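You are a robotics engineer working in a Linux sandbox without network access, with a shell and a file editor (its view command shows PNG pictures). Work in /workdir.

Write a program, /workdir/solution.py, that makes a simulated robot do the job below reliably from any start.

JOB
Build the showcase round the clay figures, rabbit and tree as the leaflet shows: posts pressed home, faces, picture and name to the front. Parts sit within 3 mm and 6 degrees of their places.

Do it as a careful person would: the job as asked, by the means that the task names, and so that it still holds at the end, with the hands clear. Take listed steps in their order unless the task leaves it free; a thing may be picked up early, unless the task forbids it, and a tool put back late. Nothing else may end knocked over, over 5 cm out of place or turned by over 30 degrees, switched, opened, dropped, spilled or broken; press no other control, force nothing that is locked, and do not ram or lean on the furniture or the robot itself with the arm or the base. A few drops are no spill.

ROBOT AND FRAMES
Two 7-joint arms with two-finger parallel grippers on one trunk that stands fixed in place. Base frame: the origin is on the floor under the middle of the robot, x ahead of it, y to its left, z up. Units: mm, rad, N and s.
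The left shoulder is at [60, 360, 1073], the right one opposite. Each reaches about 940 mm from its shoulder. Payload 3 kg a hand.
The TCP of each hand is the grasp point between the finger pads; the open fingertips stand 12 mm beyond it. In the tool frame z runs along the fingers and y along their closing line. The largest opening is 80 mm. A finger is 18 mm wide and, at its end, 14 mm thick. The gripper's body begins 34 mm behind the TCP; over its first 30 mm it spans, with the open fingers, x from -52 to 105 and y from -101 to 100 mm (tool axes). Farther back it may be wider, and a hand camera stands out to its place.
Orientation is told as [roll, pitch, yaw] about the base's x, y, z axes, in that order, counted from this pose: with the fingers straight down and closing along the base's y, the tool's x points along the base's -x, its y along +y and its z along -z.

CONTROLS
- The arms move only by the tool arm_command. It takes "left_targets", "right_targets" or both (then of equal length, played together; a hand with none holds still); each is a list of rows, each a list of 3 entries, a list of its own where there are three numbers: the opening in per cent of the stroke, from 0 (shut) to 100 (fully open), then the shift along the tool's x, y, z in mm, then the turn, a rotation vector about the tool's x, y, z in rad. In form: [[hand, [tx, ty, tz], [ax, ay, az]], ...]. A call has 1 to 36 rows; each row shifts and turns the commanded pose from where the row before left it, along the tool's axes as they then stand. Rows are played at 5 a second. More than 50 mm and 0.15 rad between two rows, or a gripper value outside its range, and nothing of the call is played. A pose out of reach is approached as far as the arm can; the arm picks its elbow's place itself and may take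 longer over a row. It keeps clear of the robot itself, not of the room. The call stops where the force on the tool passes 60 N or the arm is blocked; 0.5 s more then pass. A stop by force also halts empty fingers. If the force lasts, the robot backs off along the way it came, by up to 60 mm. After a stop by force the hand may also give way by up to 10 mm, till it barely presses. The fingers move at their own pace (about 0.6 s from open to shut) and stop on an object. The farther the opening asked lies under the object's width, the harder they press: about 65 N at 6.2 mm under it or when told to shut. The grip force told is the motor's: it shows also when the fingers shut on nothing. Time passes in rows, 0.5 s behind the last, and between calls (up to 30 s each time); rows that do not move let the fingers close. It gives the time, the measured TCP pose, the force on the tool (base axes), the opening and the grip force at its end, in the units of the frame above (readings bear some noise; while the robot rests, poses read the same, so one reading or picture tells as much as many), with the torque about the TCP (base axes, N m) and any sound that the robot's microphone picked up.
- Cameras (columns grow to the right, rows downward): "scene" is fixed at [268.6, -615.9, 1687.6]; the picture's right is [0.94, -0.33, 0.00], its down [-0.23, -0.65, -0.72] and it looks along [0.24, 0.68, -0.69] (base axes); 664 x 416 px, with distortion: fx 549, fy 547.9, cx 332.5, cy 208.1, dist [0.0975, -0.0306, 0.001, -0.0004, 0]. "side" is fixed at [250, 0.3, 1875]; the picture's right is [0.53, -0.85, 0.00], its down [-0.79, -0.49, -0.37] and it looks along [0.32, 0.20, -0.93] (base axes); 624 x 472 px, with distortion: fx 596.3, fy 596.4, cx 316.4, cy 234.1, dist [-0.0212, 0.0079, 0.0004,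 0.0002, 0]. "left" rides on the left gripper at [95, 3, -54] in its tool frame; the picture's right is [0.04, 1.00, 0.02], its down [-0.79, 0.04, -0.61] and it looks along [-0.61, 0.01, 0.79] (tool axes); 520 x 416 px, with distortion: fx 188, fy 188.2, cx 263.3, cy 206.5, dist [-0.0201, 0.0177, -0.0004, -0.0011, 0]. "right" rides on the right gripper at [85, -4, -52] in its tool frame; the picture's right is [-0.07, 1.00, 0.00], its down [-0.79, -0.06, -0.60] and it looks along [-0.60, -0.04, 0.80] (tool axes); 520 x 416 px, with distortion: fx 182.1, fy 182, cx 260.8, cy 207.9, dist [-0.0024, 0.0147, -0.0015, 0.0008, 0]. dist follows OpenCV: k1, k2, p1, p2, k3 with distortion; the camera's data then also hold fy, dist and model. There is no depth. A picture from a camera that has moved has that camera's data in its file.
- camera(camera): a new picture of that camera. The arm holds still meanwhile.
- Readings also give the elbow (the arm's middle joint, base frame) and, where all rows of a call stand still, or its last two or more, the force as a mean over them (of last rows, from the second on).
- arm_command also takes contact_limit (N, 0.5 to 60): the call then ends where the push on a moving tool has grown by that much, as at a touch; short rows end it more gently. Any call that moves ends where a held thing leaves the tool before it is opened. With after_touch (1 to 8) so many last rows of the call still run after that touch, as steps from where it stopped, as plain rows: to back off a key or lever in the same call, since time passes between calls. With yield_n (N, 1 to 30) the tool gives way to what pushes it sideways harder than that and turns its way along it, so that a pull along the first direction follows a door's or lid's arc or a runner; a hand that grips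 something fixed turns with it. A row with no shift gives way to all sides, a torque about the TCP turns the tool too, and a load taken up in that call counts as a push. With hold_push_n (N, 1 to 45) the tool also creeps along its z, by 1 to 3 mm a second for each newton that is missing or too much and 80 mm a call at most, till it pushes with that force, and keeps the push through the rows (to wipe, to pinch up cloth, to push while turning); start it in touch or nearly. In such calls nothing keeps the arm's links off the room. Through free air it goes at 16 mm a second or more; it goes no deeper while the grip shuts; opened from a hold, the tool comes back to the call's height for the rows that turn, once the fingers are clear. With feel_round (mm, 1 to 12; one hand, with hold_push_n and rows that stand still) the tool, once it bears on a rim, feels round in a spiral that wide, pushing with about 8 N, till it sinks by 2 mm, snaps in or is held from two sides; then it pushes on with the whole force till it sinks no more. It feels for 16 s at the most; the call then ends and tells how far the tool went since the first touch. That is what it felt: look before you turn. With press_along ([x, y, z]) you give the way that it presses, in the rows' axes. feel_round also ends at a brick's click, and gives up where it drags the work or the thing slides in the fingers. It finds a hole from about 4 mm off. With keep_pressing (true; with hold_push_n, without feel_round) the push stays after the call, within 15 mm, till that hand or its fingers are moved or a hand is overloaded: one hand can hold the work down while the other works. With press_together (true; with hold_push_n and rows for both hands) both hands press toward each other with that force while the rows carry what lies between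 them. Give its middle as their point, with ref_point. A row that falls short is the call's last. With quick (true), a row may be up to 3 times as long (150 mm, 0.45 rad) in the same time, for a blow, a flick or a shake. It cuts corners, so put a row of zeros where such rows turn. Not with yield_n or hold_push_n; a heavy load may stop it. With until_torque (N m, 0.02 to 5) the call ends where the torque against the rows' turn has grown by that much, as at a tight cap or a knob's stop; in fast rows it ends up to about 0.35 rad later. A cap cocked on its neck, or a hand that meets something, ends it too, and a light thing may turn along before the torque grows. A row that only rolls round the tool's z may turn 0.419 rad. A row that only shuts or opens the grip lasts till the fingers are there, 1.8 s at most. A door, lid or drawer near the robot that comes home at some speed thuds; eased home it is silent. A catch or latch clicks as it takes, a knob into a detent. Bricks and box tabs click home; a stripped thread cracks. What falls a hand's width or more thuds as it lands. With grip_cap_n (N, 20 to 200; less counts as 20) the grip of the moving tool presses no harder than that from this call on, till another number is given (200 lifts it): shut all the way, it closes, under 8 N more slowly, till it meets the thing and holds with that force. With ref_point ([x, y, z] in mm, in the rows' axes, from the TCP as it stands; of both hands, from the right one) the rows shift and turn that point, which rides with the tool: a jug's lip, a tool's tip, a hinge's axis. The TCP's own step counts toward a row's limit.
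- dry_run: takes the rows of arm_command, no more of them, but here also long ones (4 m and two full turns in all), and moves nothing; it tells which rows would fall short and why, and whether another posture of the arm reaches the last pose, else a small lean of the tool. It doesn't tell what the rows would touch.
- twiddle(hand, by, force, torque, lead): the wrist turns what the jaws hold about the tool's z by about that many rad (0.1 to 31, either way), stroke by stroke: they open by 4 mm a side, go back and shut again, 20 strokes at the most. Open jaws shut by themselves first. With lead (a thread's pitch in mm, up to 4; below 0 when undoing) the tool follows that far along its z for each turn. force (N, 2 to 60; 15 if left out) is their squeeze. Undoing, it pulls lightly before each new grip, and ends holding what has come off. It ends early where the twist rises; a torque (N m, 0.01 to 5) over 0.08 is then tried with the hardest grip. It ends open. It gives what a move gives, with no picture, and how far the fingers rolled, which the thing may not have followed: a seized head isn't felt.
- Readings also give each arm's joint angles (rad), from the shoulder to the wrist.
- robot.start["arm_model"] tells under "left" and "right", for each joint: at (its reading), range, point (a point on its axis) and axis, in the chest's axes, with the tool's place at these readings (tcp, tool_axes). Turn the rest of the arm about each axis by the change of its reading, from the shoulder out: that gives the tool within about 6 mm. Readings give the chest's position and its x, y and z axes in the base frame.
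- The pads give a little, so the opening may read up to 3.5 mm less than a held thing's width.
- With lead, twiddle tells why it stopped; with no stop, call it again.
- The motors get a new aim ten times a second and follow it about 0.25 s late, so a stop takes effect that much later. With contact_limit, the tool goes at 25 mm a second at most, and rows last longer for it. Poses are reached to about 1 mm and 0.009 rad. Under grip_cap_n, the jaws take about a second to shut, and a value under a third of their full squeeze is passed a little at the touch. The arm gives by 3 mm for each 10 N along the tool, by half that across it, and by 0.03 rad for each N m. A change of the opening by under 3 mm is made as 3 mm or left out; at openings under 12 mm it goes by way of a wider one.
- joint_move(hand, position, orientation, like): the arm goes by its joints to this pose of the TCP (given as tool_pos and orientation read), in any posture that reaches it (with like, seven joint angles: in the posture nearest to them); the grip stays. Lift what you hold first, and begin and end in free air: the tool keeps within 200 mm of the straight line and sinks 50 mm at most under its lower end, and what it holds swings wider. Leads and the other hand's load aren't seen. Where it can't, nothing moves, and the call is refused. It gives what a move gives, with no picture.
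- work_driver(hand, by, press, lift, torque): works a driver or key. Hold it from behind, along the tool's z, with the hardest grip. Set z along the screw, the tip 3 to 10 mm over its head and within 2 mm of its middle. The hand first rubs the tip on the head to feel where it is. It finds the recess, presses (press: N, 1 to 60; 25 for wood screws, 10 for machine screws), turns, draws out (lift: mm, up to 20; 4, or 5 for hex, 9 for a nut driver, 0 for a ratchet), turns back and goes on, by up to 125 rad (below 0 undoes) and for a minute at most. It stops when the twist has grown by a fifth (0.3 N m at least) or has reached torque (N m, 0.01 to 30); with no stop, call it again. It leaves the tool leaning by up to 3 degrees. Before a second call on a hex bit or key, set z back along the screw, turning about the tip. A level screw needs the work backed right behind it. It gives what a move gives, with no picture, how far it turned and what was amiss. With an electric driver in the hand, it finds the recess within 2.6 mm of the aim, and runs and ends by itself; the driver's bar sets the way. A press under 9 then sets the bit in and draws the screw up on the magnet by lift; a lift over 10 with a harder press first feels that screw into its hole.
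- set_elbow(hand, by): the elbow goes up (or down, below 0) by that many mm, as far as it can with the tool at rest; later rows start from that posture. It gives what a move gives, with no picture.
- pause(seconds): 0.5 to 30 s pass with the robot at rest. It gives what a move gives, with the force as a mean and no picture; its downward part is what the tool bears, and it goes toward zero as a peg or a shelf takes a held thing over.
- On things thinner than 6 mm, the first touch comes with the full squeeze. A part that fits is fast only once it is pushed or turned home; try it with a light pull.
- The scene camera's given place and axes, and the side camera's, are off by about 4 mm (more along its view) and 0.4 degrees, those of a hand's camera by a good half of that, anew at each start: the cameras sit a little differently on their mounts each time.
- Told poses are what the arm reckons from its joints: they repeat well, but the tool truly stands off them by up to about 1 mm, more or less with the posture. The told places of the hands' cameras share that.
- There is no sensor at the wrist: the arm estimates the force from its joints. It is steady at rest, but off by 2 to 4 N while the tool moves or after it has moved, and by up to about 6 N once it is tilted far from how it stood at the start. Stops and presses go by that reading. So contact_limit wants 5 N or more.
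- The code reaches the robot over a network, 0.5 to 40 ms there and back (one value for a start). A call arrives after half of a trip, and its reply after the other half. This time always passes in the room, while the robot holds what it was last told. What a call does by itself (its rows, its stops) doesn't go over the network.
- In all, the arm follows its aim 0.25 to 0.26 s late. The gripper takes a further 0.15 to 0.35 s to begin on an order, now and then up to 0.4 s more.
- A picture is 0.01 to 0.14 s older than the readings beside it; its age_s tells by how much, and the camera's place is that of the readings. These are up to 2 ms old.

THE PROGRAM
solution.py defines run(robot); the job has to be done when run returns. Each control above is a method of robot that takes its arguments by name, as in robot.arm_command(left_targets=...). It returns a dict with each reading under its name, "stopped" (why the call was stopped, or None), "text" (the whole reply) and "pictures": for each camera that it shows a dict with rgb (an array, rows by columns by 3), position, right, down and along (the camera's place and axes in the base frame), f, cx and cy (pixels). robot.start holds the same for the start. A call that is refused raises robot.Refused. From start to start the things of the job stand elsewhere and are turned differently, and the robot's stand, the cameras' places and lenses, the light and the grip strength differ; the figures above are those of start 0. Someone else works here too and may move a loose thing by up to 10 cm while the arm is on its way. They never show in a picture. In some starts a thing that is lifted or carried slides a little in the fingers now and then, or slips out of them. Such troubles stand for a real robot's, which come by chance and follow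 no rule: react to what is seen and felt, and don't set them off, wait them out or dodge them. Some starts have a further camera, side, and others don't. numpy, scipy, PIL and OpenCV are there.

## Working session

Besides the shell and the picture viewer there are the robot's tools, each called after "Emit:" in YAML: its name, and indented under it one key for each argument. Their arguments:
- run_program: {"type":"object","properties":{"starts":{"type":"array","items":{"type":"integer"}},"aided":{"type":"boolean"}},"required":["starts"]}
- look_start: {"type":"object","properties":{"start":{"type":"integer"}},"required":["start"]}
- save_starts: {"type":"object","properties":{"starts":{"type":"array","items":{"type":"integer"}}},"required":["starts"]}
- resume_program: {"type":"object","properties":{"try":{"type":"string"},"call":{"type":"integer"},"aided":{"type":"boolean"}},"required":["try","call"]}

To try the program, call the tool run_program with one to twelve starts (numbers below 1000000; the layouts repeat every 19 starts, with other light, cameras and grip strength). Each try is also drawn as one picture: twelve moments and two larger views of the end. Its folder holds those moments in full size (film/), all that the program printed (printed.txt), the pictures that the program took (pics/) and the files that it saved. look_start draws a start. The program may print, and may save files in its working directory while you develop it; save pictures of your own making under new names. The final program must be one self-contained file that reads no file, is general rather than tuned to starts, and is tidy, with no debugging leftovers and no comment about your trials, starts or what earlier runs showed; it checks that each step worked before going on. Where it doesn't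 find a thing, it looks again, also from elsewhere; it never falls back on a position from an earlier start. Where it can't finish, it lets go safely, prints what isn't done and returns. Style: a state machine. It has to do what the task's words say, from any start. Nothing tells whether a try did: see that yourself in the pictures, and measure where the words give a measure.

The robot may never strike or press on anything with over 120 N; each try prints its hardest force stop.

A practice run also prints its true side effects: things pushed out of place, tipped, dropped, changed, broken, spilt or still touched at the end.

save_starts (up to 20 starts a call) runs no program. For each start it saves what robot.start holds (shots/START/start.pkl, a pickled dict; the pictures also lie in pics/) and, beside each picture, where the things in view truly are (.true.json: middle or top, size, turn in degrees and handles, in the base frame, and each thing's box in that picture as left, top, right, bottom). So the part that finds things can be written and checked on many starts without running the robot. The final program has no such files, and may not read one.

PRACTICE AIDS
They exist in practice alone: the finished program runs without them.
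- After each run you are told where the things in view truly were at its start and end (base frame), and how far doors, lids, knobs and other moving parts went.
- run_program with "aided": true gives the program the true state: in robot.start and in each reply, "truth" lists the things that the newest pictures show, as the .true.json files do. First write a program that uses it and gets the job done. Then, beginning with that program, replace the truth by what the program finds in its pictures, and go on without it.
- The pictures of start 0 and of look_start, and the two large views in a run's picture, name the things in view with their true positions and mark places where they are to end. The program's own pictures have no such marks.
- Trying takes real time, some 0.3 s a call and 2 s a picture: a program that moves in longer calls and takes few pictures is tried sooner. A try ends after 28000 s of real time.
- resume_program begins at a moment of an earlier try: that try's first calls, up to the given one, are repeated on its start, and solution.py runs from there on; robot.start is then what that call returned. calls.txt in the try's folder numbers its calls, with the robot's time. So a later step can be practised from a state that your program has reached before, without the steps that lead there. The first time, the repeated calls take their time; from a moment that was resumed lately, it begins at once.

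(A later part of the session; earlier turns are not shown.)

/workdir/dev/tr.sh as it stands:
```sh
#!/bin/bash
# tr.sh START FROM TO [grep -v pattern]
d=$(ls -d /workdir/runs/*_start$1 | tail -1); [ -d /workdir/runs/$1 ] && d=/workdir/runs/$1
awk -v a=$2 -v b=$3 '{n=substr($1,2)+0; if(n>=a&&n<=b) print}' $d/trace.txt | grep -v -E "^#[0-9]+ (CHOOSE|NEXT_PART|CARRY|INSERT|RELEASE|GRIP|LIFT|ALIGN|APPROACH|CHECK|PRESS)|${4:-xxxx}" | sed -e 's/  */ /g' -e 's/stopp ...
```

Emit:
run_program:
  starts: [448,449,441,467,468,437,438,440,444,446,452]
  aided: true

```text
start 448: the program ran to its end; ended at 1164 s after 577 calls; force stops 0; side effects: none; picture: runs/027_start448/film.png
truly, at the start (base frame, mm): pink clay figure middle [829.0, 0.0, 786.0], turned 97.0 degrees; purple clay figure middle [719.0, 171.0, 786.0], turned 73.0 degrees; green clay tree middle [674.0, 76.0, 788.0], turned 172.0 degrees; white clay rabbit middle [700.0, 129.0, 772.0], turned -112.0 degrees; painted blue backdrop middle [835.0, 101.0, 797.0], turned -102.0 degrees; wide clear pane middle [877.0, 92.0, 797.0], turned -102.0 degrees; narrow clear pane middle [793.0, 110.0, 797.0], turned -102.0 degrees; narrow clear pane middle [751.0, 119.0, 797.0], turned -102.0 degrees; showcase lid middle [635.0, -245.0, 769.0], turned 86.0 degrees; gold name plate middle [739.0, -270.0, 763.0], turned 78.0 degrees; grooved corner post middle [809.0, -216.0, 808.0], turned 78.0 degrees; grooved corner post middle [800.0, -259.0, 808.0], turned 78.0 degrees; grooved corner post middle [791.0, -302.0, 808.0], turned 78.0 degrees; grooved corner post middle [781.0, -345.0, 808.0], turned 78.0 degrees; oblong showcase plinth middle [710.0, -63.0, 758.0], turned -102.0 degrees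; showcase work board middle [737.0, -74.0, 750.0], turned -102.0 degrees
truly, at the end (base frame, mm): pink clay figure middle [724.0, -23.0, 802.0], turned -102.0 degrees; purple clay figure middle [716.0, -63.0, 802.0], turned -103.0 degrees; green clay tree middle [734.0, -111.0, 804.0], turned -177.0 degrees; white clay rabbit middle [692.0, -102.0, 788.0], turned -101.0 degrees; painted blue backdrop middle [769.0, -75.0, 816.0], turned -102.0 degrees; wide clear pane middle [676.0, -55.0, 816.0], turned -102.0 degrees; narrow clear pane middle [707.0, -135.0, 816.0], turned -12.0 degrees; narrow clear pane middle [738.0, 5.0, 816.0], turned -12.0 degrees; showcase lid middle [723.0, -65.0, 876.0], turned 78.0 degrees; gold name plate middle [655.0, -50.0, 774.0], turned -102.0 degrees; grooved corner post middle [691.0, 15.0, 816.0], turned 78.0 degrees; grooved corner post middle [661.0, -125.0, 816.0], turned 78.0 degrees; grooved corner post middle [754.0, -145.0, 816.0], turned 78.0 degrees; grooved corner post middle [784.0, -5.0, 816.0], turned 168.0 degrees; teal t-shirt middle [778.0, -584.0, 758.0], its own corners (two of the hem, then the upper outer ends) [[724.0, -596.0, 739.0], [783.0, -579.0, 738.0], [797.0, -651.0, 737.0], [759.0, -462.0, 738.0]], the middle of its top edge [830.0, -559.0, 738.0], 22% lying open; folded teal t-shirt middle [667.0, -831.0, 767.0], turned -101.0 degrees
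Setback: the post has slid in the fingers
The showcase is built.
cpu 146 calls 577 shots 162

start 449: the program ran to its end; ended at 1037 s after 508 calls; force stops 0; side effects: none; picture: runs/027_start449/film.png
truly, at the start (base frame, mm): pink clay figure middle [821.0, -93.0, 793.0], turned -5.0 degrees; purple clay figure middle [691.0, 47.0, 793.0], turned 172.0 degrees; green clay tree middle [676.0, -13.0, 796.0], turned 155.0 degrees; white clay rabbit middle [672.0, 94.0, 779.0], turned -109.0 degrees; painted blue backdrop middle [822.0, 24.0, 805.0], turned -100.0 degrees; wide clear pane middle [864.0, 17.0, 805.0], turned -100.0 degrees; narrow clear pane middle [779.0, 32.0, 805.0], turned -100.0 degrees; narrow clear pane middle [737.0, 40.0, 805.0], turned -100.0 degrees; showcase lid middle [625.0, -344.0, 777.0], turned -80.0 degrees; gold name plate middle [736.0, -347.0, 771.0], turned 80.0 degrees; grooved corner post middle [804.0, -292.0, 816.0], turned -102.0 degrees; grooved corner post middle [797.0, -335.0, 816.0], turned 80.0 degrees; grooved corner post middle [789.0, -378.0, 816.0], turned 80.0 degrees; grooved corner post middle [781.0, -421.0, 816.0], turned 80.0 degrees
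truly, at the end (base frame, mm): pink clay figure middle [710.0, -102.0, 810.0], turned -100.0 degrees; purple clay figure middle [704.0, -143.0, 810.0], turned -100.0 degrees; green clay tree middle [725.0, -189.0, 812.0], turned 156.0 degrees; white clay rabbit middle [682.0, -181.0, 796.0], turned -101.0 degrees; painted blue backdrop middle [758.0, -153.0, 823.0], turned -100.0 degrees; wide clear pane middle [664.0, -135.0, 823.0], turned -100.0 degrees; narrow clear pane middle [698.0, -214.0, 823.0], turned -10.0 degrees; narrow clear pane middle [724.0, -74.0, 823.0], turned -10.0 degrees; showcase lid middle [711.0, -144.0, 884.0], turned -100.0 degrees; gold name plate middle [643.0, -131.0, 782.0], turned -100.0 degrees; grooved corner post middle [677.0, -65.0, 823.0], turned -100.0 degrees; grooved corner post middle [651.0, -206.0, 823.0], turned 170.0 degrees; grooved corner post middle [770.0, -82.0, 823.0], turned 170.0 degrees; grooved corner post middle [745.0, -223.0, 823.0], turned 170.0 degrees; teal t-shirt middle [784.0, -661.0, 766.0], its own corners (two of the hem, then the upper outer ends) [[731.0, -675.0, 747.0], [789.0, -656.0, 746.0], [805.0, -728.0, 745.0], [762.0, -540.0, 746.0]], the middle of its top edge [835.0, -635.0, 746.0], 22% lying open; folded teal t-shirt middle [681.0, -911.0, 775.0], turned -99.0 degrees
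The showcase is built.
cpu 81 calls 508 shots 146

start 441: the program ran to its end; ended at 1040 s after 521 calls; force stops 0; side effects: none; picture: runs/027_start441/film.png
truly, at the start (base frame, mm): pink clay figure middle [831.0, 207.0, 792.0], turned 39.0 degrees; purple clay figure middle [651.0, 342.0, 792.0], turned -155.0 degrees; green clay tree middle [617.0, 249.0, 794.0], turned 174.0 degrees; white clay rabbit middle [622.0, 294.0, 778.0], turned 76.0 degrees; painted blue backdrop middle [775.0, 308.0, 803.0], turned -88.0 degrees; wide clear pane middle [817.0, 309.0, 803.0], turned -88.0 degrees; narrow clear pane middle [733.0, 306.0, 803.0], turned -88.0 degrees; narrow clear pane middle [691.0, 305.0, 803.0], turned -88.0 degrees; showcase lid middle [655.0, -87.0, 775.0], turned -66.0 degrees; gold name plate middle [769.0, -67.0, 769.0], turned 92.0 degrees; grooved corner post middle [824.0, 0.0, 813.0], turned 92.0 degrees; grooved corner post middle [825.0, -43.0, 813.0], turned 92.0 degrees; grooved corner post middle [826.0, -86.0, 813.0], turned -91.0 degrees; grooved corner post middle [827.0, -129.0, 813.0], turned 92.0 degrees; oblong showcase plinth middle [694.0, 123.0, 765.0], turned -88.0 degrees; showcase work board middle [722.0, 119.0, 756.0], turned -88.0 degrees
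truly, at the end (base frame, mm): pink clay figure middle [694.0, 161.0, 807.0], turned -88.0 degrees; purple clay figure middle [696.0, 122.0, 807.0], turned -87.0 degrees; green clay tree middle [726.0, 82.0, 810.0], turned -142.0 degrees; white clay rabbit middle [684.0, 81.0, 794.0], turned -86.0 degrees; painted blue backdrop middle [751.0, 123.0, 821.0], turned -88.0 degrees; wide clear pane middle [657.0, 121.0, 821.0], turned -88.0 degrees; narrow clear pane middle [701.0, 193.0, 821.0], turned 2.0 degrees; narrow clear pane middle [706.0, 52.0, 821.0], turned 2.0 degrees; showcase lid middle [704.0, 122.0, 880.0], turned 92.0 degrees; gold name plate middle [637.0, 120.0, 781.0], turned -88.0 degrees; grooved corner post middle [659.0, 50.0, 821.0], turned -178.0 degrees; grooved corner post middle [654.0, 191.0, 821.0], turned 92.0 degrees; grooved corner post middle [753.0, 54.0, 821.0], turned -88.0 degrees; grooved corner post middle [748.0, 194.0, 821.0], turned 92.0 degrees; apple doll arm middle [798.0, 549.0, 764.0], turned -88.0 degrees; folded teal t-shirt middle [833.0, -633.0, 774.0], turned -87.0 degrees
The showcase is built.
cpu 77 calls 521 shots 146

start 467: the program ran to its end; ended at 1125 s after 563 calls; force stops 0; side effects: none; picture: runs/027_start467/film.png
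truly, at the start (base frame, mm): pink clay figure middle [829.0, 0.0, 786.0], turned 97.0 degrees; purple clay figure middle [719.0, 171.0, 786.0], turned 73.0 degrees; green clay tree middle [674.0, 76.0, 788.0], turned 172.0 degrees; white clay rabbit middle [700.0, 129.0, 772.0], turned -112.0 degrees; painted blue backdrop middle [835.0, 101.0, 797.0], turned -102.0 degrees; wide clear pane middle [877.0, 92.0, 797.0], turned -102.0 degrees; narrow clear pane middle [793.0, 110.0, 797.0], turned -102.0 degrees; narrow clear pane middle [751.0, 119.0, 797.0], turned -102.0 degrees; showcase lid middle [635.0, -245.0, 769.0], turned 86.0 degrees; gold name plate middle [739.0, -270.0, 763.0], turned 78.0 degrees; grooved corner post middle [809.0, -216.0, 808.0], turned 78.0 degrees; grooved corner post middle [800.0, -259.0, 808.0], turned 78.0 degrees; grooved corner post middle [791.0, -302.0, 808.0], turned 78.0 degrees; grooved corner post middle [781.0, -345.0, 808.0], turned 78.0 degrees; oblong showcase plinth middle [710.0, -63.0, 758.0], turned -102.0 degrees; showcase work board middle [737.0, -74.0, 750.0], turned -102.0 degrees
truly, at the end (base frame, mm): pink clay figure middle [723.0, -22.0, 802.0], turned -103.0 degrees; purple clay figure middle [715.0, -62.0, 802.0], turned -104.0 degrees; green clay tree middle [735.0, -110.0, 804.0], turned -175.0 degrees; white clay rabbit middle [692.0, -101.0, 788.0], turned -102.0 degrees; painted blue backdrop middle [769.0, -75.0, 816.0], turned -102.0 degrees; wide clear pane middle [676.0, -54.0, 816.0], turned -102.0 degrees; narrow clear pane middle [707.0, -134.0, 816.0], turned -12.0 degrees; narrow clear pane middle [737.0, 6.0, 816.0], turned -12.0 degrees; showcase lid middle [723.0, -63.0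, 876.0], turned 78.0 degrees; gold name plate middle [655.0, -50.0, 774.0], turned -102.0 degrees; grooved corner post middle [691.0, 16.0, 816.0], turned 78.0 degrees; grooved corner post middle [661.0, -124.0, 816.0], turned 78.0 degrees; grooved corner post middle [784.0, -4.0, 816.0], turned 168.0 degrees; grooved corner post middle [754.0, -144.0, 816.0], turned 77.0 degrees; teal t-shirt middle [778.0, -584.0, 758.0], its own corners (two of the hem, then the upper outer ends) [[724.0, -596.0, 739.0], [783.0, -579.0, 738.0], [797.0, -651.0, 737.0], [759.0, -462.0, 738.0]], the middle of its top edge [830.0, -559.0, 738.0], 22% lying open; folded teal t-shirt middle [667.0, -831.0, 767.0], turned -101.0 degrees
The showcase is built.
cpu 89 calls 563 shots 153

start 468: the program ran to its end; ended at 1014 s after 505 calls; force stops 0; side effects: none; picture: runs/027_start468/film.png
truly, at the start (base frame, mm): pink clay figure middle [821.0, -93.0, 793.0], turned -5.0 degrees; purple clay figure middle [691.0, 47.0, 793.0], turned 172.0 degrees; green clay tree middle [676.0, -13.0, 796.0], turned 155.0 degrees; white clay rabbit middle [672.0, 94.0, 779.0], turned -109.0 degrees; painted blue backdrop middle [822.0, 24.0, 805.0], turned -100.0 degrees; wide clear pane middle [864.0, 17.0, 805.0], turned -100.0 degrees; narrow clear pane middle [779.0, 32.0, 805.0], turned -100.0 degrees; narrow clear pane middle [737.0, 40.0, 805.0], turned -100.0 degrees; showcase lid middle [625.0, -344.0, 777.0], turned -80.0 degrees; gold name plate middle [736.0, -347.0, 771.0], turned 80.0 degrees; grooved corner post middle [804.0, -292.0, 816.0], turned -102.0 degrees; grooved corner post middle [797.0, -335.0, 816.0], turned 80.0 degrees; grooved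 corner post middle [789.0, -378.0, 816.0], turned 80.0 degrees; grooved corner post middle [781.0, -421.0, 816.0], turned 80.0 degrees; oblong showcase plinth middle [701.0, -142.0, 766.0], turned -100.0 degrees; showcase work board middle [728.0, -152.0, 758.0], turned -100.0 degrees
truly, at the end (base frame, mm): pink clay figure middle [710.0, -104.0, 810.0], turned -100.0 degrees; purple clay figure middle [702.0, -143.0, 810.0], turned -100.0 degrees; green clay tree middle [723.0, -189.0, 812.0], turned 132.0 degrees; white clay rabbit middle [680.0, -182.0, 796.0], turned -101.0 degrees; painted blue backdrop middle [757.0, -155.0, 823.0], turned -100.0 degrees; wide clear pane middle [663.0, -137.0, 823.0], turned -101.0 degrees; narrow clear pane middle [696.0, -215.0, 823.0], turned -11.0 degrees; narrow clear pane middle [723.0, -75.0, 823.0], turned -11.0 degrees; showcase lid middle [710.0, -145.0, 884.0], turned -101.0 degrees; gold name plate middle [643.0, -132.0, 782.0], turned -101.0 degrees; grooved corner post middle [676.0, -66.0, 823.0], turned -100.0 degrees; grooved corner post middle [650.0, -206.0, 823.0], turned 80.0 degrees; grooved corner post middle [744.0, -224.0, 823.0], turned 79.0 degrees; grooved corner post middle [770.0, -84.0, 823.0], turned 169.0 degrees; teal t-shirt middle [784.0, -661.0, 766.0], its own corners (two of the hem, then the upper outer ends) [[731.0, -675.0, 747.0], [789.0, -656.0, 746.0], [805.0, -728.0, 745.0], [762.0, -540.0, 746.0]], the middle of its top edge [835.0, -635.0, 746.0], 22% lying open; folded teal t-shirt middle [681.0, -911.0, 775.0], turned -99.0 degrees
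The showcase is built.
cpu 79 calls 505 shots 146

start 437: the program ran to its end; ended at 1112 s after 582 calls; force stops 0; side effects: none; picture: runs/027_start437/film.png
truly, at the start (base frame, mm): pink clay figure middle [745.0, 222.0, 792.0], turned 80.0 degrees; purple clay figure middle [509.0, 313.0, 792.0], turned -126.0 degrees; green clay tree middle [503.0, 264.0, 795.0], turned 67.0 degrees; white clay rabbit middle [472.0, 389.0, 777.0], turned 164.0 degrees; painted blue backdrop middle [649.0, 360.0, 805.0], turned -77.0 degrees; wide clear pane middle [693.0, 370.0, 805.0], turned -77.0 degrees; narrow clear pane middle [604.0, 349.0, 805.0], turned -77.0 degrees; narrow clear pane middle [560.0, 338.0, 805.0], turned -77.0 degrees; showcase lid middle [606.0, -62.0, 775.0], turned -159.0 degrees; gold name plate middle [725.0, -38.0, 768.0], turned 103.0 degrees; grooved corner post middle [768.0, 45.0, 816.0], turned 6.0 degrees; grooved corner post middle [778.0, 0.0, 816.0], turned -82.0 degrees; grooved corner post middle [789.0, -46.0, 816.0], turned 103.0 degrees; grooved corner post middle [800.0, -91.0, 816.0], turned 103.0 degrees; apple doll arm middle [621.0, 588.0, 760.0], turned -77.0 degrees; red hat flower middle [702.0, 559.0, 757.0], turned -77.0 degrees
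truly, at the end (base frame, mm): pink clay figure middle [596.0, 189.0, 810.0], turned -75.0 degrees; purple clay figure middle [606.0, 149.0, 810.0], turned -79.0 degrees; green clay tree middle [647.0, 113.0, 812.0], turned 94.0 degrees; white clay rabbit middle [602.0, 101.0, 795.0], turned -75.0 degrees; painted blue backdrop middle [663.0, 163.0, 824.0], turned -76.0 degrees; wide clear pane middle [565.0, 138.0, 824.0], turned -76.0 degrees; narrow clear pane middle [632.0, 77.0, 824.0], turned 14.0 degrees; narrow clear pane middle [596.0, 224.0, 824.0], turned 14.0 degrees; showcase lid middle [614.0, 150.0, 888.0], turned 104.0 degrees; gold name plate middle [543.0, 132.0, 780.0], turned -76.0 degrees; grooved corner post middle [546.0, 211.0, 824.0], turned 14.0 degrees; grooved corner post middle [583.0, 64.0, 824.0], turned 14.0 degrees; grooved corner post middle [681.0, 89.0, 824.0], turned -166.0 degrees; grooved corner post middle [644.0, 236.0, 824.0], turned 104.0 degrees; apple doll arm middle [621.0, 588.0, 760.0], turned -77.0 degrees; pink doll bodice middle [615.0, 662.0, 764.0], turned -77.0 degrees
Setback: the name plate did not go in
The showcase is built.
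cpu 77 calls 582 shots 156

start 438: the program ran to its end; ended at 991 s after 515 calls; force stops 0; side effects: none; picture: runs/027_start438/film.png
truly, at the start (base frame, mm): pink clay figure middle [496.0, 311.0, 801.0], turned -147.0 degrees; purple clay figure middle [506.0, 270.0, 801.0], turned 77.0 degrees; green clay tree middle [474.0, 208.0, 804.0], turned 118.0 degrees; white clay rabbit middle [689.0, 122.0, 786.0], turned -72.0 degrees; painted blue backdrop middle [695.0, 261.0, 814.0], turned -95.0 degrees; wide clear pane middle [649.0, 265.0, 814.0], turned -95.0 degrees; narrow clear pane middle [603.0, 269.0, 814.0], turned -95.0 degrees; narrow clear pane middle [557.0, 272.0, 814.0], turned -95.0 degrees; showcase lid middle [467.0, -132.0, 784.0], turned 54.0 degrees; gold name plate middle [597.0, -142.0, 777.0], turned 85.0 degrees; grooved corner post middle [665.0, -75.0, 825.0], turned -100.0 degrees; grooved corner post middle [661.0, -122.0, 825.0], turned 85.0 degrees; grooved corner post middle [657.0, -169.0, 825.0], turned 173.0 degrees; grooved corner post middle [653.0, -216.0, 825.0], turned 0.0 degrees; showcase leaflet middle [813.0, -1.0, 881.0], turned -95.0 degrees; teal t-shirt middle [674.0, -435.0, 770.0], its own corners (two of the hem, then the upper outer ends) [[622.0, -454.0, 751.0], [679.0, -429.0, 750.0], [702.0, -499.0, 749.0], [640.0, -316.0, 750.0]], the middle of its top edge [722.0, -403.0, 750.0], 22% lying open
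truly, at the end (base frame, mm): pink clay figure middle [545.0, 116.0, 819.0], turned -94.0 degrees; purple clay figure middle [541.0, 73.0, 819.0], turned -95.0 degrees; green clay tree middle [568.0, 26.0, 821.0], turned 164.0 degrees; white clay rabbit middle [521.0, 30.0, 804.0], turned -95.0 degrees; painted blue backdrop middle [600.0, 68.0, 833.0], turned -95.0 degrees; wide clear pane middle [498.0, 78.0, 833.0], turned -95.0 degrees; narrow clear pane middle [543.0, -3.0, 833.0], turned -5.0 degrees; narrow clear pane middle [556.0, 149.0, 833.0], turned -5.0 degrees; showcase lid middle [548.0, 73.0, 899.0], turned 85.0 degrees; gold name plate middle [475.0, 79.0, 789.0], turned -94.0 degrees; grooved corner post middle [491.0, 1.0, 833.0], turned -95.0 degrees; grooved corner post middle [606.0, 145.0, 833.0], turned 85.0 degrees; grooved corner post middle [594.0, -8.0, 833.0], turned 175.0 degrees; grooved corner post middle [504.0, 154.0, 833.0], turned -5.0 degrees; pink doll bodice middle [704.0, 552.0, 774.0], turned -95.0 degrees; folded teal t-shirt middle [596.0, -693.0, 779.0], turned -93.0 degrees
The showcase is built.
cpu 75 calls 515 shots 148

start 440: the program ran to its end; ended at 1168 s after 570 calls; force stops 0; side effects: none; picture: runs/027_start440/film.png
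truly, at the start (base frame, mm): pink clay figure middle [518.0, 336.0, 789.0], turned 72.0 degrees; purple clay figure middle [724.0, 248.0, 789.0], turned 88.0 degrees; green clay tree middle [545.0, 270.0, 792.0], turned 140.0 degrees; white clay rabbit middle [502.0, 392.0, 775.0], turned 125.0 degrees; painted blue backdrop middle [729.0, 366.0, 802.0], turned -78.0 degrees; wide clear pane middle [685.0, 357.0, 802.0], turned -78.0 degrees; narrow clear pane middle [641.0, 348.0, 802.0], turned -78.0 degrees; narrow clear pane middle [597.0, 338.0, 802.0], turned -78.0 degrees; showcase lid middle [629.0, -76.0, 772.0], turned -55.0 degrees; gold name plate middle [749.0, -39.0, 766.0], turned 102.0 degrees; grooved corner post middle [794.0, 42.0, 813.0], turned -166.0 degrees; grooved corner post middle [803.0, -3.0, 813.0], turned 102.0 degrees; grooved corner post middle [812.0, -48.0, 813.0], turned 107.0 degrees; grooved corner post middle [822.0, -93.0, 813.0], turned 102.0 degrees; apple doll arm middle [662.0, 579.0, 759.0], turned -78.0 degrees; oblong showcase plinth middle [634.0, 147.0, 761.0], turned -78.0 degrees
truly, at the end (base frame, mm): pink clay figure middle [630.0, 188.0, 806.0], turned -79.0 degrees; purple clay figure middle [639.0, 148.0, 806.0], turned -80.0 degrees; green clay tree middle [677.0, 110.0, 809.0], turned -161.0 degrees; white clay rabbit middle [632.0, 102.0, 792.0], turned -77.0 degrees; painted blue backdrop middle [695.0, 159.0, 821.0], turned -78.0 degrees; wide clear pane middle [597.0, 139.0, 821.0], turned -78.0 degrees; narrow clear pane middle [630.0, 222.0, 821.0], turned 12.0 degrees; narrow clear pane middle [661.0, 75.0, 821.0], turned 12.0 degrees; showcase lid middle [646.0, 149.0, 884.0], turned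 -78.0 degrees; gold name plate middle [576.0, 135.0, 778.0], turned -78.0 degrees; grooved corner post middle [710.0, 86.0, 821.0], turned -168.0 degrees; grooved corner post middle [680.0, 233.0, 821.0], turned -168.0 degrees; grooved corner post middle [582.0, 213.0, 821.0], turned -168.0 degrees; grooved corner post middle [612.0, 66.0, 821.0], turned -168.0 degrees; apple doll arm middle [662.0, 579.0, 759.0], turned -78.0 degrees; pink doll bodice middle [658.0, 657.0, 763.0], turned -78.0 degrees
Setback: the wide pane slipped out of the fingers
Setback: the right arm did not get there (stopped in row 20 (right hand): the held thing left the tool; the commanded pose is now the measured one)
The showcase is built.
cpu 101 calls 570 shots 163

start 444: the program ran to its end; ended at 1011 s after 519 calls; force stops 0; side effects: none; picture: runs/027_start444/film.png
truly, at the start (base frame, mm): pink clay figure middle [643.0, 204.0, 784.0], turned 118.0 degrees; purple clay figure middle [606.0, 128.0, 784.0], turned 30.0 degrees; green clay tree middle [607.0, 82.0, 787.0], turned -47.0 degrees; white clay rabbit middle [762.0, -50.0, 770.0], turned 129.0 degrees; painted blue backdrop middle [816.0, 110.0, 797.0], turned -102.0 degrees; wide clear pane middle [772.0, 119.0, 797.0], turned -102.0 degrees; narrow clear pane middle [727.0, 128.0, 797.0], turned -102.0 degrees; narrow clear pane middle [683.0, 138.0, 797.0], turned -102.0 degrees; showcase lid middle [558.0, -247.0, 767.0], turned -103.0 degrees; gold name plate middle [671.0, -273.0, 760.0], turned 78.0 degrees; grooved corner post middle [745.0, -216.0, 808.0], turned 78.0 degrees; grooved corner post middle [736.0, -261.0, 808.0], turned 78.0 degrees; grooved corner post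 middle [726.0, -307.0, 808.0], turned 81.0 degrees; grooved corner post middle [716.0, -352.0, 808.0], turned 81.0 degrees; oblong showcase plinth middle [640.0, -54.0, 755.0], turned -102.0 degrees; showcase work board middle [668.0, -66.0, 746.0], turned -102.0 degrees
truly, at the end (base frame, mm): pink clay figure middle [651.0, -14.0, 802.0], turned -101.0 degrees; purple clay figure middle [643.0, -55.0, 802.0], turned -103.0 degrees; green clay tree middle [662.0, -105.0, 804.0], turned -2.0 degrees; white clay rabbit middle [618.0, -96.0, 787.0], turned -101.0 degrees; painted blue backdrop middle [699.0, -68.0, 816.0], turned -102.0 degrees; wide clear pane middle [601.0, -47.0, 816.0], turned -102.0 degrees; narrow clear pane middle [634.0, -132.0, 816.0], turned -12.0 degrees; narrow clear pane middle [665.0, 17.0, 816.0], turned -12.0 degrees; showcase lid middle [650.0, -57.0, 880.0], turned -102.0 degrees; gold name plate middle [579.0, -42.0, 773.0], turned -102.0 degrees; grooved corner post middle [715.0, 7.0, 816.0], turned 78.0 degrees; grooved corner post middle [684.0, -142.0, 816.0], turned 78.0 degrees; grooved corner post middle [585.0, -121.0, 816.0], turned 78.0 degrees; grooved corner post middle [616.0, 27.0, 816.0], turned 78.0 degrees; teal t-shirt middle [711.0, -576.0, 754.0], its own corners (two of the hem, then the upper outer ends) [[657.0, -588.0, 735.0], [716.0, -571.0, 734.0], [730.0, -643.0, 733.0], [692.0, -454.0, 734.0]], the middle of its top edge [763.0, -551.0, 734.0], 22% lying open; folded teal t-shirt middle [601.0, -823.0, 763.0], turned -101.0 degrees
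The showcase is built.
cpu 73 calls 519 shots 146

start 446: the program ran to its end; ended at 1123 s after 567 calls; force stops 0; side effects: none; picture: runs/027_start446/film.png
truly, at the start (base frame, mm): pink clay figure middle [445.0, 333.0, 788.0], turned 170.0 degrees; purple clay figure middle [451.0, 404.0, 788.0], turned 81.0 degrees; green clay tree middle [483.0, 294.0, 790.0], turned 68.0 degrees; white clay rabbit middle [646.0, 299.0, 774.0], turned 21.0 degrees; painted blue backdrop middle [639.0, 390.0, 799.0], turned -77.0 degrees; wide clear pane middle [599.0, 381.0, 799.0], turned -77.0 degrees; narrow clear pane middle [558.0, 371.0, 799.0], turned -77.0 degrees; narrow clear pane middle [517.0, 362.0, 799.0], turned -77.0 degrees; showcase lid middle [573.0, -10.0, 772.0], turned 10.0 degrees; gold name plate middle [666.0, 17.0, 766.0], turned 103.0 degrees; grooved corner post middle [706.0, 92.0, 809.0], turned 103.0 degrees; grooved corner post middle [715.0, 51.0, 809.0], turned 103.0 degrees; grooved corner post middle [725.0, 10.0, 809.0], turned 111.0 degrees; grooved corner post middle [734.0, -32.0, 809.0], turned 103.0 degrees; oblong showcase plinth middle [556.0, 186.0, 761.0], turned -77.0 degrees; apple doll arm middle [571.0, 617.0, 761.0], turned -77.0 degrees
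truly, at the end (base frame, mm): pink clay figure middle [549.0, 225.0, 803.0], turned -77.0 degrees; purple clay figure middle [558.0, 187.0, 803.0], turned -77.0 degrees; green clay tree middle [594.0, 154.0, 805.0], turned 97.0 degrees; white clay rabbit middle [554.0, 144.0, 790.0], turned -74.0 degrees; painted blue backdrop middle [610.0, 200.0, 817.0], turned -77.0 degrees; wide clear pane middle [521.0, 178.0, 817.0], turned -77.0 degrees; narrow clear pane middle [550.0, 256.0, 817.0], turned 13.0 degrees; narrow clear pane middle [581.0, 121.0, 817.0], turned 13.0 degrees; showcase lid middle [565.0, 189.0, 875.0], turned -77.0 degrees; gold name plate middle [501.0, 174.0, 777.0], turned -77.0 degrees; grooved corner post middle [536.0, 111.0, 817.0], turned -167.0 degrees; grooved corner post middle [505.0, 245.0, 817.0], turned 103.0 degrees; grooved corner post middle [626.0, 132.0, 817.0], turned 103.0 degrees; grooved corner post middle [595.0, 267.0, 817.0], turned 103.0 degrees; apple doll arm middle [571.0, 617.0, 761.0], turned -77.0 degrees; red hat flower middle [656.0, 586.0, 757.0], turned -77.0 degrees
Setback: the right arm did not get there (stopped in row 27 (right hand): the held thing left the tool; the commanded pose is now the measured one)
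The showcase is built.
cpu 104 calls 567 shots 161

start 452: the program ran to its end; ended at 998 s after 510 calls; force stops 0; side effects: none; picture: runs/027_start452/film.png
truly, at the start (base frame, mm): pink clay figure middle [508.0, 121.0, 785.0], turned 100.0 degrees; purple clay figure middle [675.0, -19.0, 785.0], turned 125.0 degrees; green clay tree middle [519.0, 51.0, 787.0], turned -171.0 degrees; white clay rabbit middle [519.0, 181.0, 770.0], turned 150.0 degrees; painted blue backdrop middle [713.0, 92.0, 798.0], turned -93.0 degrees; wide clear pane middle [667.0, 94.0, 798.0], turned -93.0 degrees; narrow clear pane middle [621.0, 97.0, 798.0], turned -93.0 degrees; narrow clear pane middle [575.0, 99.0, 798.0], turned -93.0 degrees; showcase lid middle [533.0, -305.0, 768.0], turned -80.0 degrees; gold name plate middle [627.0, -314.0, 761.0], turned 87.0 degrees; grooved corner post middle [692.0, -245.0, 809.0], turned -91.0 degrees; grooved corner post middle [689.0, -292.0, 809.0], turned -1.0 degrees; grooved corner post middle [687.0, -339.0, 809.0], turned 87.0 degrees; grooved corner post middle [684.0, -386.0, 809.0], turned 87.0 degrees; apple doll arm middle [698.0, 308.0, 754.0], turned -93.0 degrees; red hat flower middle [771.0, 253.0, 750.0], turned -93.0 degrees
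truly, at the end (base frame, mm): pink clay figure middle [567.0, -56.0, 803.0], turned -93.0 degrees; purple clay figure middle [565.0, -98.0, 803.0], turned -93.0 degrees; green clay tree middle [593.0, -146.0, 805.0], turned -126.0 degrees; white clay rabbit middle [546.0, -144.0, 787.0], turned -93.0 degrees; painted blue backdrop middle [623.0, -103.0, 817.0], turned -93.0 degrees; wide clear pane middle [521.0, -97.0, 817.0], turned -93.0 degrees; narrow clear pane middle [569.0, -177.0, 817.0], turned -3.0 degrees; narrow clear pane middle [577.0, -23.0, 817.0], turned -3.0 degrees; showcase lid middle [573.0, -99.0, 882.0], turned -93.0 degrees; gold name plate middle [499.0, -95.0, 773.0], turned -93.0 degrees; grooved corner post middle [517.0, -173.0, 817.0], turned -93.0 degrees; grooved corner post middle [526.0, -20.0, 817.0], turned -3.0 degrees; grooved corner post middle [628.0, -26.0, 817.0], turned 87.0 degrees; grooved corner post middle [620.0, -179.0, 817.0], turned 87.0 degrees; teal t-shirt middle [712.0, -604.0, 754.0], its own corners (two of the hem, then the upper outer ends) [[660.0, -624.0, 735.0], [716.0, -598.0, 734.0], [741.0, -667.0, 733.0], [674.0, -487.0, 734.0]], the middle of its top edge [759.0, -571.0, 734.0], 22% lying open; blue doll boot middle [722.0, 619.0, 757.0], turned -81.0 degrees
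The showcase is built.
cpu 75 calls 510 shots 146
```

```bash
cd /workdir; cp -r src old/src_027; ls runs/027_start437 runs/027_start437/film; for s in 437 440 446 448; do grep "!!" runs/027_start$s/trace.txt | cut -c1-90; done; n=$(grep "did not go in" runs/027_start437/trace.txt | sed 's/#\([0-9]*\) .*/\1/'); dev/tr.sh 437 $((n-56)) $((n+60)) | awk 'NR<14 || !/stop 3/' | cut -c1-140
```

```text
runs/027_start437:
calls.txt
film
film.png
log.pkl
pics
printed.txt
solution.py
trace.txt

runs/027_start437/film:
00_0s.png
01_42s.png
02_87s.png
03_127s.png
04_180s.png
05_261s.png
06_379s.png
07_527s.png
08_724s.png
09_852s.png
10_999s.png
11_1112s.png
#531 !! Setback: the name plate did not go in
#582 !! The showcase is built.
#582 !! cpu 77 calls 582 shots 156
#411 !! Setback: the wide pane slipped out of the fingers
#501 !! Setback: the right arm did not get there (stopped in row 20 (right hand): the held
#570 !! The showcase is built.
#570 !! cpu 101 calls 570 shots 163
#469 !! Setback: the right arm did not get there (stopped in row 27 (right hand): the held
#567 !! The showcase is built.
#567 !! cpu 104 calls 567 shots 161
#324 !! Setback: the post has slid in the fingers
#577 !! The showcase is built.
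#577 !! cpu 146 calls 577 shots 162
#477 measure plinth 3 s0.58 (-0.5 3.0 0.2) y-0.0 t0.0 d0.8 | true (-0.6 1.2 -0.9) y1 t0
#477 measure name plate 3 s0.68 (214.7 -44.3 9.6) y-14.5 t0.1 d0.6 front 0.35 | true (214.3 -45.6 9.1) y-14 t0
#478 plan right (0, 0, np.float64(24.255613369953327)) yaw 0 pitch 0.75 goal (-0.5 -59.0 15.0) y-0.0 t0.0 room [18.08 5.01] slack [258. 190.
#480 measure name plate 1 s0.75 (215.2 -43.6 10.1) y-15.4 t0.1 d0.9 front 0.40 | true (214.3 -45.6 9.1) y-14 t0
#484 opening 60.0 of 60.6 force 31
#487 held name plate s0.71 shift [-0.76 -0.04 0.1 ] turn [ 0.05 -0.25 -0.04] (214.9 -43.8 49.7) y-14.3 t0.2 | true (214.3 -45.6 48.7) y-14 t
#487 opening 60.0 of 60.6 force 31
#488 opening 60.0 of 60.6 force 31
#489 held name plate s0.70 shift [ 0.5 -0.07 -0.94] turn [ 0.05 -0.23 -0.04] (-0.7 -73.1 48.4) y-0.1 t0.1 | true (-1.1 -74.0 47.7) y-0 t0
#489 measure plinth 1 s0.56 (-0.1 3.1 0.0) y-0.0 t0.0 d0.4 | true (-0.6 1.2 -0.9) y1 t0
#491 play 7.0 h11.85 [ -0.17 -70.58 50.34] F [-0.4 -1.2 1.4] g 60.0 
#494 play 7.0 h3.35 [ -0.32 -58.74 41.92] F [-0.2 -0.8 2.3] g 60.0 stop 7 
#495 play 7.0 h3.35 [ -0.54 -58.79 41.92] F [-0.5 -1.1 1.5] g 60.0 stop 3 
#497 play 7.0 h3.35 [ 0.52 -58.63 41.92] F [-1.4 -0.4 2. ] g 60.0 stop 5 
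#500 play 7.0 h3.25 [ -0.45 -57.99 41.82] F [-4. -3.3 0.1] g 60.0 stop 5 
#503 play 7.0 h3.35 [ -0.53 -57.47 41.92] F [-1.1 -1.9 1.4] g 60.0 stop 5 
#504 play 7.0 h3.35 [ -0.65 -57.54 41.92] F [-1.4 -2.3 0.9] g 60.0 stop 2 
#506 play 7.0 h3.25 [ -0.57 -58.07 41.82] F [-0.4 -2.8 2. ] g 60.0 stop 5 
#509 play 7.0 h3.35 [ 0.29 -57.86 41.92] F [0.1 1.4 2. ] g 60.0 stop 5 
#510 play 7.0 h3.35 [ 0.39 -57.89 41.92] F [-1.2 1. 1.6] g 60.0 stop 4 
#512 play 7.0 h3.25 [ 1.96 -56.83 41.82] F [-2.6 -0.1 0.3] g 60.0 stop 4 
#515 play 7.0 h3.15 [ 0.94 -55.57 41.72] F [-3.6 -2.7 2.5] g 60.0 stop 5 
#518 play 7.0 h3.35 [ -0.49 -54.73 41.92] F [-0.5 -3.5 1.6] g 60.0 stop 5 
#521 play 7.0 h3.25 [ -1.56 -56.21 41.82] F [ 1. -4.3 1.4] g 60.0 stop 5 
#524 play 7.0 h3.25 [ -2.48 -59.25 41.82] F [ 0.3 -1.9 1.3] g 60.0 stop 5 
#527 play 7.0 h3.15 [ -1. -59.9 41.72] F [ 1.1 -1.9 2.5] g 60.0 stop 5 
#530 play 7.0 h3.45 [ -0.23 -60.49 42.02] F [-0.7 2.2 2.3] g 60.0 stop 5 
#531 !! Setback: the name plate did not go in
#531 RECOVER 
#535 play 7.0 h-0.95 [215.12 -43. 37.7 ] F [-0.4 -1.4 1.3] g 60.0 
#540 REVIEW 
#544 measure plinth 2 s0.42 (-0.6 1.4 -0.1) y0.5 t0.0 d1.8 | true (-1.8 0.4 -0.9) y1 t0
#544 SCAN 
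#548 measure name plate 2 s0.66 (214.6 -43.0 8.8) y-14.4 t0.1 d1.5 front 0.00 | true (213.6 -44.4 9.1) y-14 t0
#548 INSPECT name plate t=1044
#554 measure name plate 3 s0.68 (214.6 -43.1 9.8) y-14.3 t0.1 d1.0 front 0.36 | true (213.6 -44.4 9.1) y-14 t0
#555 plan right (0, 0, np.float64(24.255613369953327)) yaw 0 pitch 0.75 goal (-0.0 -60.6 15.0) y0.5 t0.0 room [18.52 5.01] slack [257. 191.]
#557 measure name plate 1 s0.75 (215.1 -42.4 9.9) y-14.7 t0.1 d0.9 front 0.36 | true (213.6 -44.4 9.1) y-14 t0
#561 opening 60.0 of 60.6 force 31
#564 held name plate s0.72 shift [-0.42 -0.03 0.14] turn [ 0.02 -0.07 -0.01] (214.7 -42.6 49.6) y-14.2 t0.1 | true (212.6 -44.1 48.7) y-14 t
#564 opening 60.0 of 60.6 force 31
#565 opening 60.0 of 60.6 force 31
#566 held name plate s0.70 shift [ 3.45 -0.01 1.56] turn [-0.06 -0.46 0.03] (-0.2 -75.0 43.9) y0.5 t0.5 | true (-1.5 -76.0 43.7) y2 t1
#566 measure plinth 1 s0.61 (-0.1 1.5 0.1) y0.4 t0.0 d0.6 | true (-1.8 0.4 -0.9) y1 t0
#568 play 7.0 h11.74 [ 0.73 -71.5 54.51] F [-1.2 -2.4 0.9] g 60.0 
#571 play 7.0 h-0.26 [ 0.03 -59.84 42.62] F [-1. -2.1 1.6] g 60.0 stop 9 
#581 measure plinth 3 s0.28 (-0.2 1.3 0.0) y0.7 t0.0 d0.2 | true (-1.8 0.4 -0.9) y1 t0
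#581 measure name plate 3 s0.50 (1.0 -60.7 18.1) y0.5 t0.1 d3.2 front 0.16 | true (-0.3 -62.0 14.0) y1 t0
#581 SCAN 
#581 FINISH 
#582 !! The showcase is built.
#582 !! cpu 77 calls 582 shots 156
```

```bash
cd /workdir && cat src/00_head.py src/30_plinth.py src/40_survey.py; sed -n 1,66p src/10_vision.py | grep -E '^(def|class|#|[A-Z])|"""'; grep -E '#|"""' src/60_figures.py; awk 'length>130' src/*.py | wc -l; cat dev/names.py
```

```text
"""Builds the showcase round the clay figures in the leaflet's order, guided by the hands' cameras and by touch."""

import copy
import functools
import heapq
import itertools
import math
from collections import namedtuple

import cv2
import numpy as np
from scipy import ndimage



# ---------------------------------------------------------------- the plinth

# The kit's drawing, in mm at scale 1. The board's frame has its origin under the plinth's middle,
# x to the right as seen from the front, y to the back and z up.

PLINTH_TOP = 22.0
HOLES = [(-75, 60), (75, 60), (-75, -40), (75, -40)]
SLOT = (0, -62)
SEATS = {"pink figure": (-42, 2), "purple figure": (0, 2), "rabbit": (44, -13), "tree": (44, 32)}
PLINTH_EDGES = np.vstack(
    [oblong(x, y, PLINTH_TOP, 8.5, 8.5, (3, 3), 1, 0.3) for x, y in HOLES]
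    + [oblong(*SLOT, PLINTH_TOP, 60.9, 4.55, (10, 0), 1, 0.1), oblong(*SLOT, PLINTH_TOP, 60.9, 4.55, (0, 2), 1, 0.45)]
    + [ring(x, y, PLINTH_TOP, 16.5, 16, 1) for x, y in SEATS.values()])


def plan_view(shot, frame, xs, ys, z):
    """The picture as it would look from above on a level plane, and where it shows that plane."""
    x, y = np.meshgrid(xs, ys)
    pixels = shot.project(frame.to_base(np.stack([x, y, np.full(x.shape, z)], -1)))
    return shot.sample(pixels), shot.shows(pixels)


def dark_spots(view, valid, size):
    """How much darker than its surroundings each small spot of the view is."""
    light = np.log(np.maximum(view.mean(2), 0) + 12)
    disc = cv2.getStructuringElement(cv2.MORPH_ELLIPSE, (size, size))
    depth = cv2.morphologyEx(light, cv2.MORPH_BLACKHAT, disc) * valid
    return cv2.GaussianBlur(np.minimum(depth, 0.8).astype(np.float32), (0, 0), 1.0)


def slid(image, shift):
    """The image read at each pixel plus the shift."""
    matrix = np.array([[1, 0, shift[0]], [0, 1, shift[1]]], float)
    return cv2.warpAffine(image, matrix, image.shape[::-1], flags=cv2.INTER_LINEAR | cv2.WARP_INVERSE_MAP)


def spot_plinth(shot, z, middle, span):
    """Searches a level plane for the pattern of four holes and a slot: score, holes' pixels and middle."""
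    cell = 2.0
    xs, ys = (np.arange(m - s, m + s, cell) for m, s in zip(middle, span))
    spots = dark_spots(*plan_view(shot, LEVEL, xs, ys, z), 9)
    marks = np.array(HOLES + [(x, SLOT[1]) for x in (-22, 0, 22)], float)
    plain = np.array([(-75, 10), (75, 10), (-35, 60), (0, 60), (-35, -40), (0, -40), (35, -45), (-55, -62), (55, -62)])
    best = (-1.0, None)
    for yaw in np.radians(np.arange(-120, -59, 2.0)):
        for scale in np.arange(0.84, 1.15, 0.03):
            form = scale * turn_z(yaw)[:2, :2]
            layers = np.array([slid(spots, form @ mark / cell) for mark in marks])
            clutter = np.mean([slid(spots, form @ mark / cell) for mark in plain], 0)
            score = (layers.mean(0) + layers.min(0)) / 2 - clutter
            row, column = np.unravel_index(np.argmax(score), score.shape)
            if score[row, column] > best[0]:
                best = (float(score[row, column]), marks[:4] @ form.T + (xs[column], ys[row]))
    return best[0], shot.project(np.c_[best[1], np.full(4, z)]), best[1].mean(0)


def board_from_sightings(sightings):
    """The board's frame from the holes' pixels in two or more pictures."""
    holes = []
    for index in range(4):
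        normal, target = np.zeros((3, 3)), np.zeros(3)
        for shot, pixels in sightings:
            ray = shot.rays(pixels[index])[0]
            across = np.eye(3) - np.outer(ray, ray)
            normal, target = normal + across, target + across @ shot.place
        holes.append(np.linalg.solve(normal, target))
    holes = np.array(holes)
    seen, drawn = holes[:, :2] @ [1, 1j], np.array(HOLES) @ [1, 1j]
    form = np.vdot(drawn - drawn.mean(), seen) / np.sum(np.abs(drawn - drawn.mean()) ** 2)
    origin = seen.mean() - form * drawn.mean()
    return Frame((origin.real, origin.imag, holes[:, 2].mean() - PLINTH_TOP * abs(form)),
                 turn_z(np.angle(form)), abs(form))


def camera_shift(shots):
    """A first fix for a hand's camera: the shift that best lays the drawn fingers on the seen ones."""
    across = np.arange(-7, 7.1, 0.5)
    shifts = np.array(list(itertools.product(across, across, np.arange(-10, 10.1, 1.0))))
    score = 0
    for shot in shots:
        shot.correct(np.zeros(6))
        edges = shot.tool.edges(finger_edges(shot.opening))
        light = np.log(cv2.GaussianBlur(shot.rgb.mean(2), (0, 0), 0.7) + 10)
        points = edges[:, :3] - (shifts @ shot.axes)[:, None]
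        outside, inside = (shot.sample(shot.project(points + s * edges[:, 6:9]), light) for s in (-0.9, 0.9))
        score = score + np.clip(outside - inside, -0.2, 0.5).mean(1)
    return np.r_[shifts[np.argmax(score)], 0, 0, 0]


def calibrate(shots, board, fix, reaches):
    """Fits the board's frame and the camera's seat on the hand to the plinth's and the fingers' edges."""
    def board_at(x):
        top = board.child((x[0], x[1], PLINTH_TOP + x[2]), x[3], x[4:6])
        return Frame(top.origin, top.axes, x[6]).child((0, 0, -PLINTH_TOP))

    def model(x, shot):
        shot.correct(x[7:])
        return np.vstack([board_at(x).edges(PLINTH_EDGES), shot.tool.edges(finger_edges(shot.opening))])

    def visible(x, shot, edges):
        return shot.shows(shot.project(edges[:, :3])) | (np.arange(len(edges)) >= len(PLINTH_EDGES))

    board = Frame(board.origin, turn_z(board.yaw), board.scale)
    spread = [10, 10, 10, 0.05, 0.002, 0.002, 0.03, 4, 4, 8, 0.008, 0.008, 0.008]
    start = np.r_[np.zeros(6), board.scale, np.zeros(6)]
    fit = fit_edges(shots, model, np.r_[start[:7], fix], spread, reaches, visible=visible, prior=start)
    return board_at(fit.x), fit.x[7:], fit


def sight_plinth(arm, guesses):
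    """Looks down from above each guess in turn till two pictures agree on where the plinth is."""
    height = arm.shoulder[2] - 50
    plane = height - 250
    for guess in guesses:
        sightings = []
        for aside in (30, 110, -40):
            arm.move(arm.within_reach([min(guess[0] - 50, 620), guess[1] + arm.sign * aside, height, 0, 0, 0]), settle=2)
            shot = arm.look()
            score, pixels, place = spot_plinth(shot, plane, guess, (220, 320))
            if score > 0.28:
                sightings.append((shot, pixels))
                guess = place
            if len(sightings) >= 2:
                board = board_from_sightings(sightings[-2:])
                if 0.8 < board.scale < 1.15:
                    yield board, [shot for shot, _ in sightings[-2:]]


def view_pose(arm, board, place, yaw, lean=0.0):
    """A pose with the TCP at a place of the board; yaw 0 looks to the back, lean makes the view flatter."""
    yaw += board.yaw + math.pi / 2
    return arm.within_reach(np.r_[board.to_base(place), yaw, lean * math.sin(yaw), -lean * math.cos(yaw)])


def sight_leaflet(board, shots):
    """The frame, on the board, of the edge on which the leaflet stands behind the racks."""
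    foot, views = line((-160, 0, 0), (160, 0, 0), 40, UP, 0), []
    for shot in shots:
        for box in (((-290, -95, 0), (300, 168, 0)), ((-270, 130, 0), (-120, 145, 105)), ((120, 125, 0), (290, 150, 120))):
            shot = shot.without(board.to_base(corners(*box)))
        views.append(shot.filtered(PAPER))
    feet = [LEVEL.child((0, 205, TABLE[6]), yaw) for yaw in spaced(0.2, 0.01)]
    shifts = np.outer(spaced(45, 1.5), (0, 1, 0))
    votes = np.array([sum(edge_votes(view, board.carry(frame).edges(foot), board.to_base(shifts) - board.origin, 2)[0]
                          for view in views) for frame in feet])
    which, where = np.unravel_index(np.argmax(votes), votes.shape)
    return feet[which].shifted(shifts[where]) if votes.max() > 25 else LEVEL.child((0, 180, TABLE[6]))


def survey(arm, guesses):
    """Finds the plinth and the leaflet with this hand's camera and learns how that camera sits on the hand."""
    for board, shots in sight_plinth(arm, guesses):
        board, fix, fit = calibrate(shots, board, camera_shift(shots), (6, 4, 2))
        if fit.share < 0.4:
            continue
        views = [((0, 10, 190), 0.0), ((0, 10, 135), 0.0), ((0, 0, 135), -1.3 * arm.sign), ((0, -25, 135), -2.5 * arm.sign)]
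        for place, yaw in views:
            arm.fix = fix
            arm.move(view_pose(arm, board, place, yaw), settle=3)
            shots.append(arm.look())
            board, fix, fit = calibrate(shots, board, fix, (5, 3, 2))
            if fit.share < 0.5:
                break
        else:
            arm.fix, arm.board, arm.leaflet = fix, board, sight_leaflet(board, shots[:4])
            return
    raise Trouble("the plinth was not found")
# ---------------------------------------------------------------- pictures
def turn(vector):
    """Rotation matrix of a rotation vector."""
def turn_z(angle):
def wrap(angle, period=2 * math.pi):
def unit(vectors):
class Frame:
    """Where a thing stands: its origin and axes in the base frame, and its size against the drawing's."""
        """The frame that is given in this one's axes, in the base frame."""
        """The other frame in this one's axes."""
        """This frame, shifted along and turned about the axes of another."""
LEVEL = Frame(np.zeros(3), np.eye(3))
# ---------------------------------------------------------------- seeing the clay figures
# A figure is drawn, facing -y, as lumps of clay. A lump is an ellipsoid: colour, middle, radii, roll about y,
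# and the heights between which it is cut off. A lump off the middle has a mirror twin.
# Each colour's tint against the room's mean, and how far its saturation, hue and brightness may stray.
    """Colours as red against green, blue against yellow and brightness, each as a logarithm."""
    """For each pixel, the log odds that it shows this colour rather than anything else in the picture."""
    """How far along each ray it first meets the figure, and which lump that is (-1 for none)."""
    """The figure as it looks from the eye, on a grid: points on it, their distances and their lumps."""
    """How well the picture's colours agree with the figure at each shift from the frame, and how much of it shows."""
    """The figure's edge model as it looks from the eye, in the figure's axes."""
0
import symtable, builtins, sys, ast, re
src=open('/workdir/solution.py').read(); top=symtable.symtable(src,'s','exec')
known={s.get_name() for s in top.get_symbols() if s.is_assigned() or s.is_imported() or s.is_namespace()}|set(dir(builtins))
def walk(t):
    for s in t.get_symbols():
        if s.is_global() and s.is_referenced() and s.get_name() not in known: print('UNDEFINED',s.get_name(),'in',t.get_name())
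    for c in t.get_children(): walk(c)
walk(top)
import glob
own=''.join(open(f).read() for f in sorted(glob.glob('/workdir/src/*.py')))
names={n.name for n in ast.walk(ast.parse(own)) if isinstance(n,(ast.FunctionDef,ast.ClassDef))}|set(re.findall(r'(?<!\.)\b[A-Z][A-Z_]{2,}\b',own))
for n in names:
    if len(re.findall(r'\b%s\b'%n,own))<2 and n!='TCP': print('unused',n)
for i,l in enumerate(own.split('\n')):
    if len(l)>128: print('long line',i+1,len(l))
```

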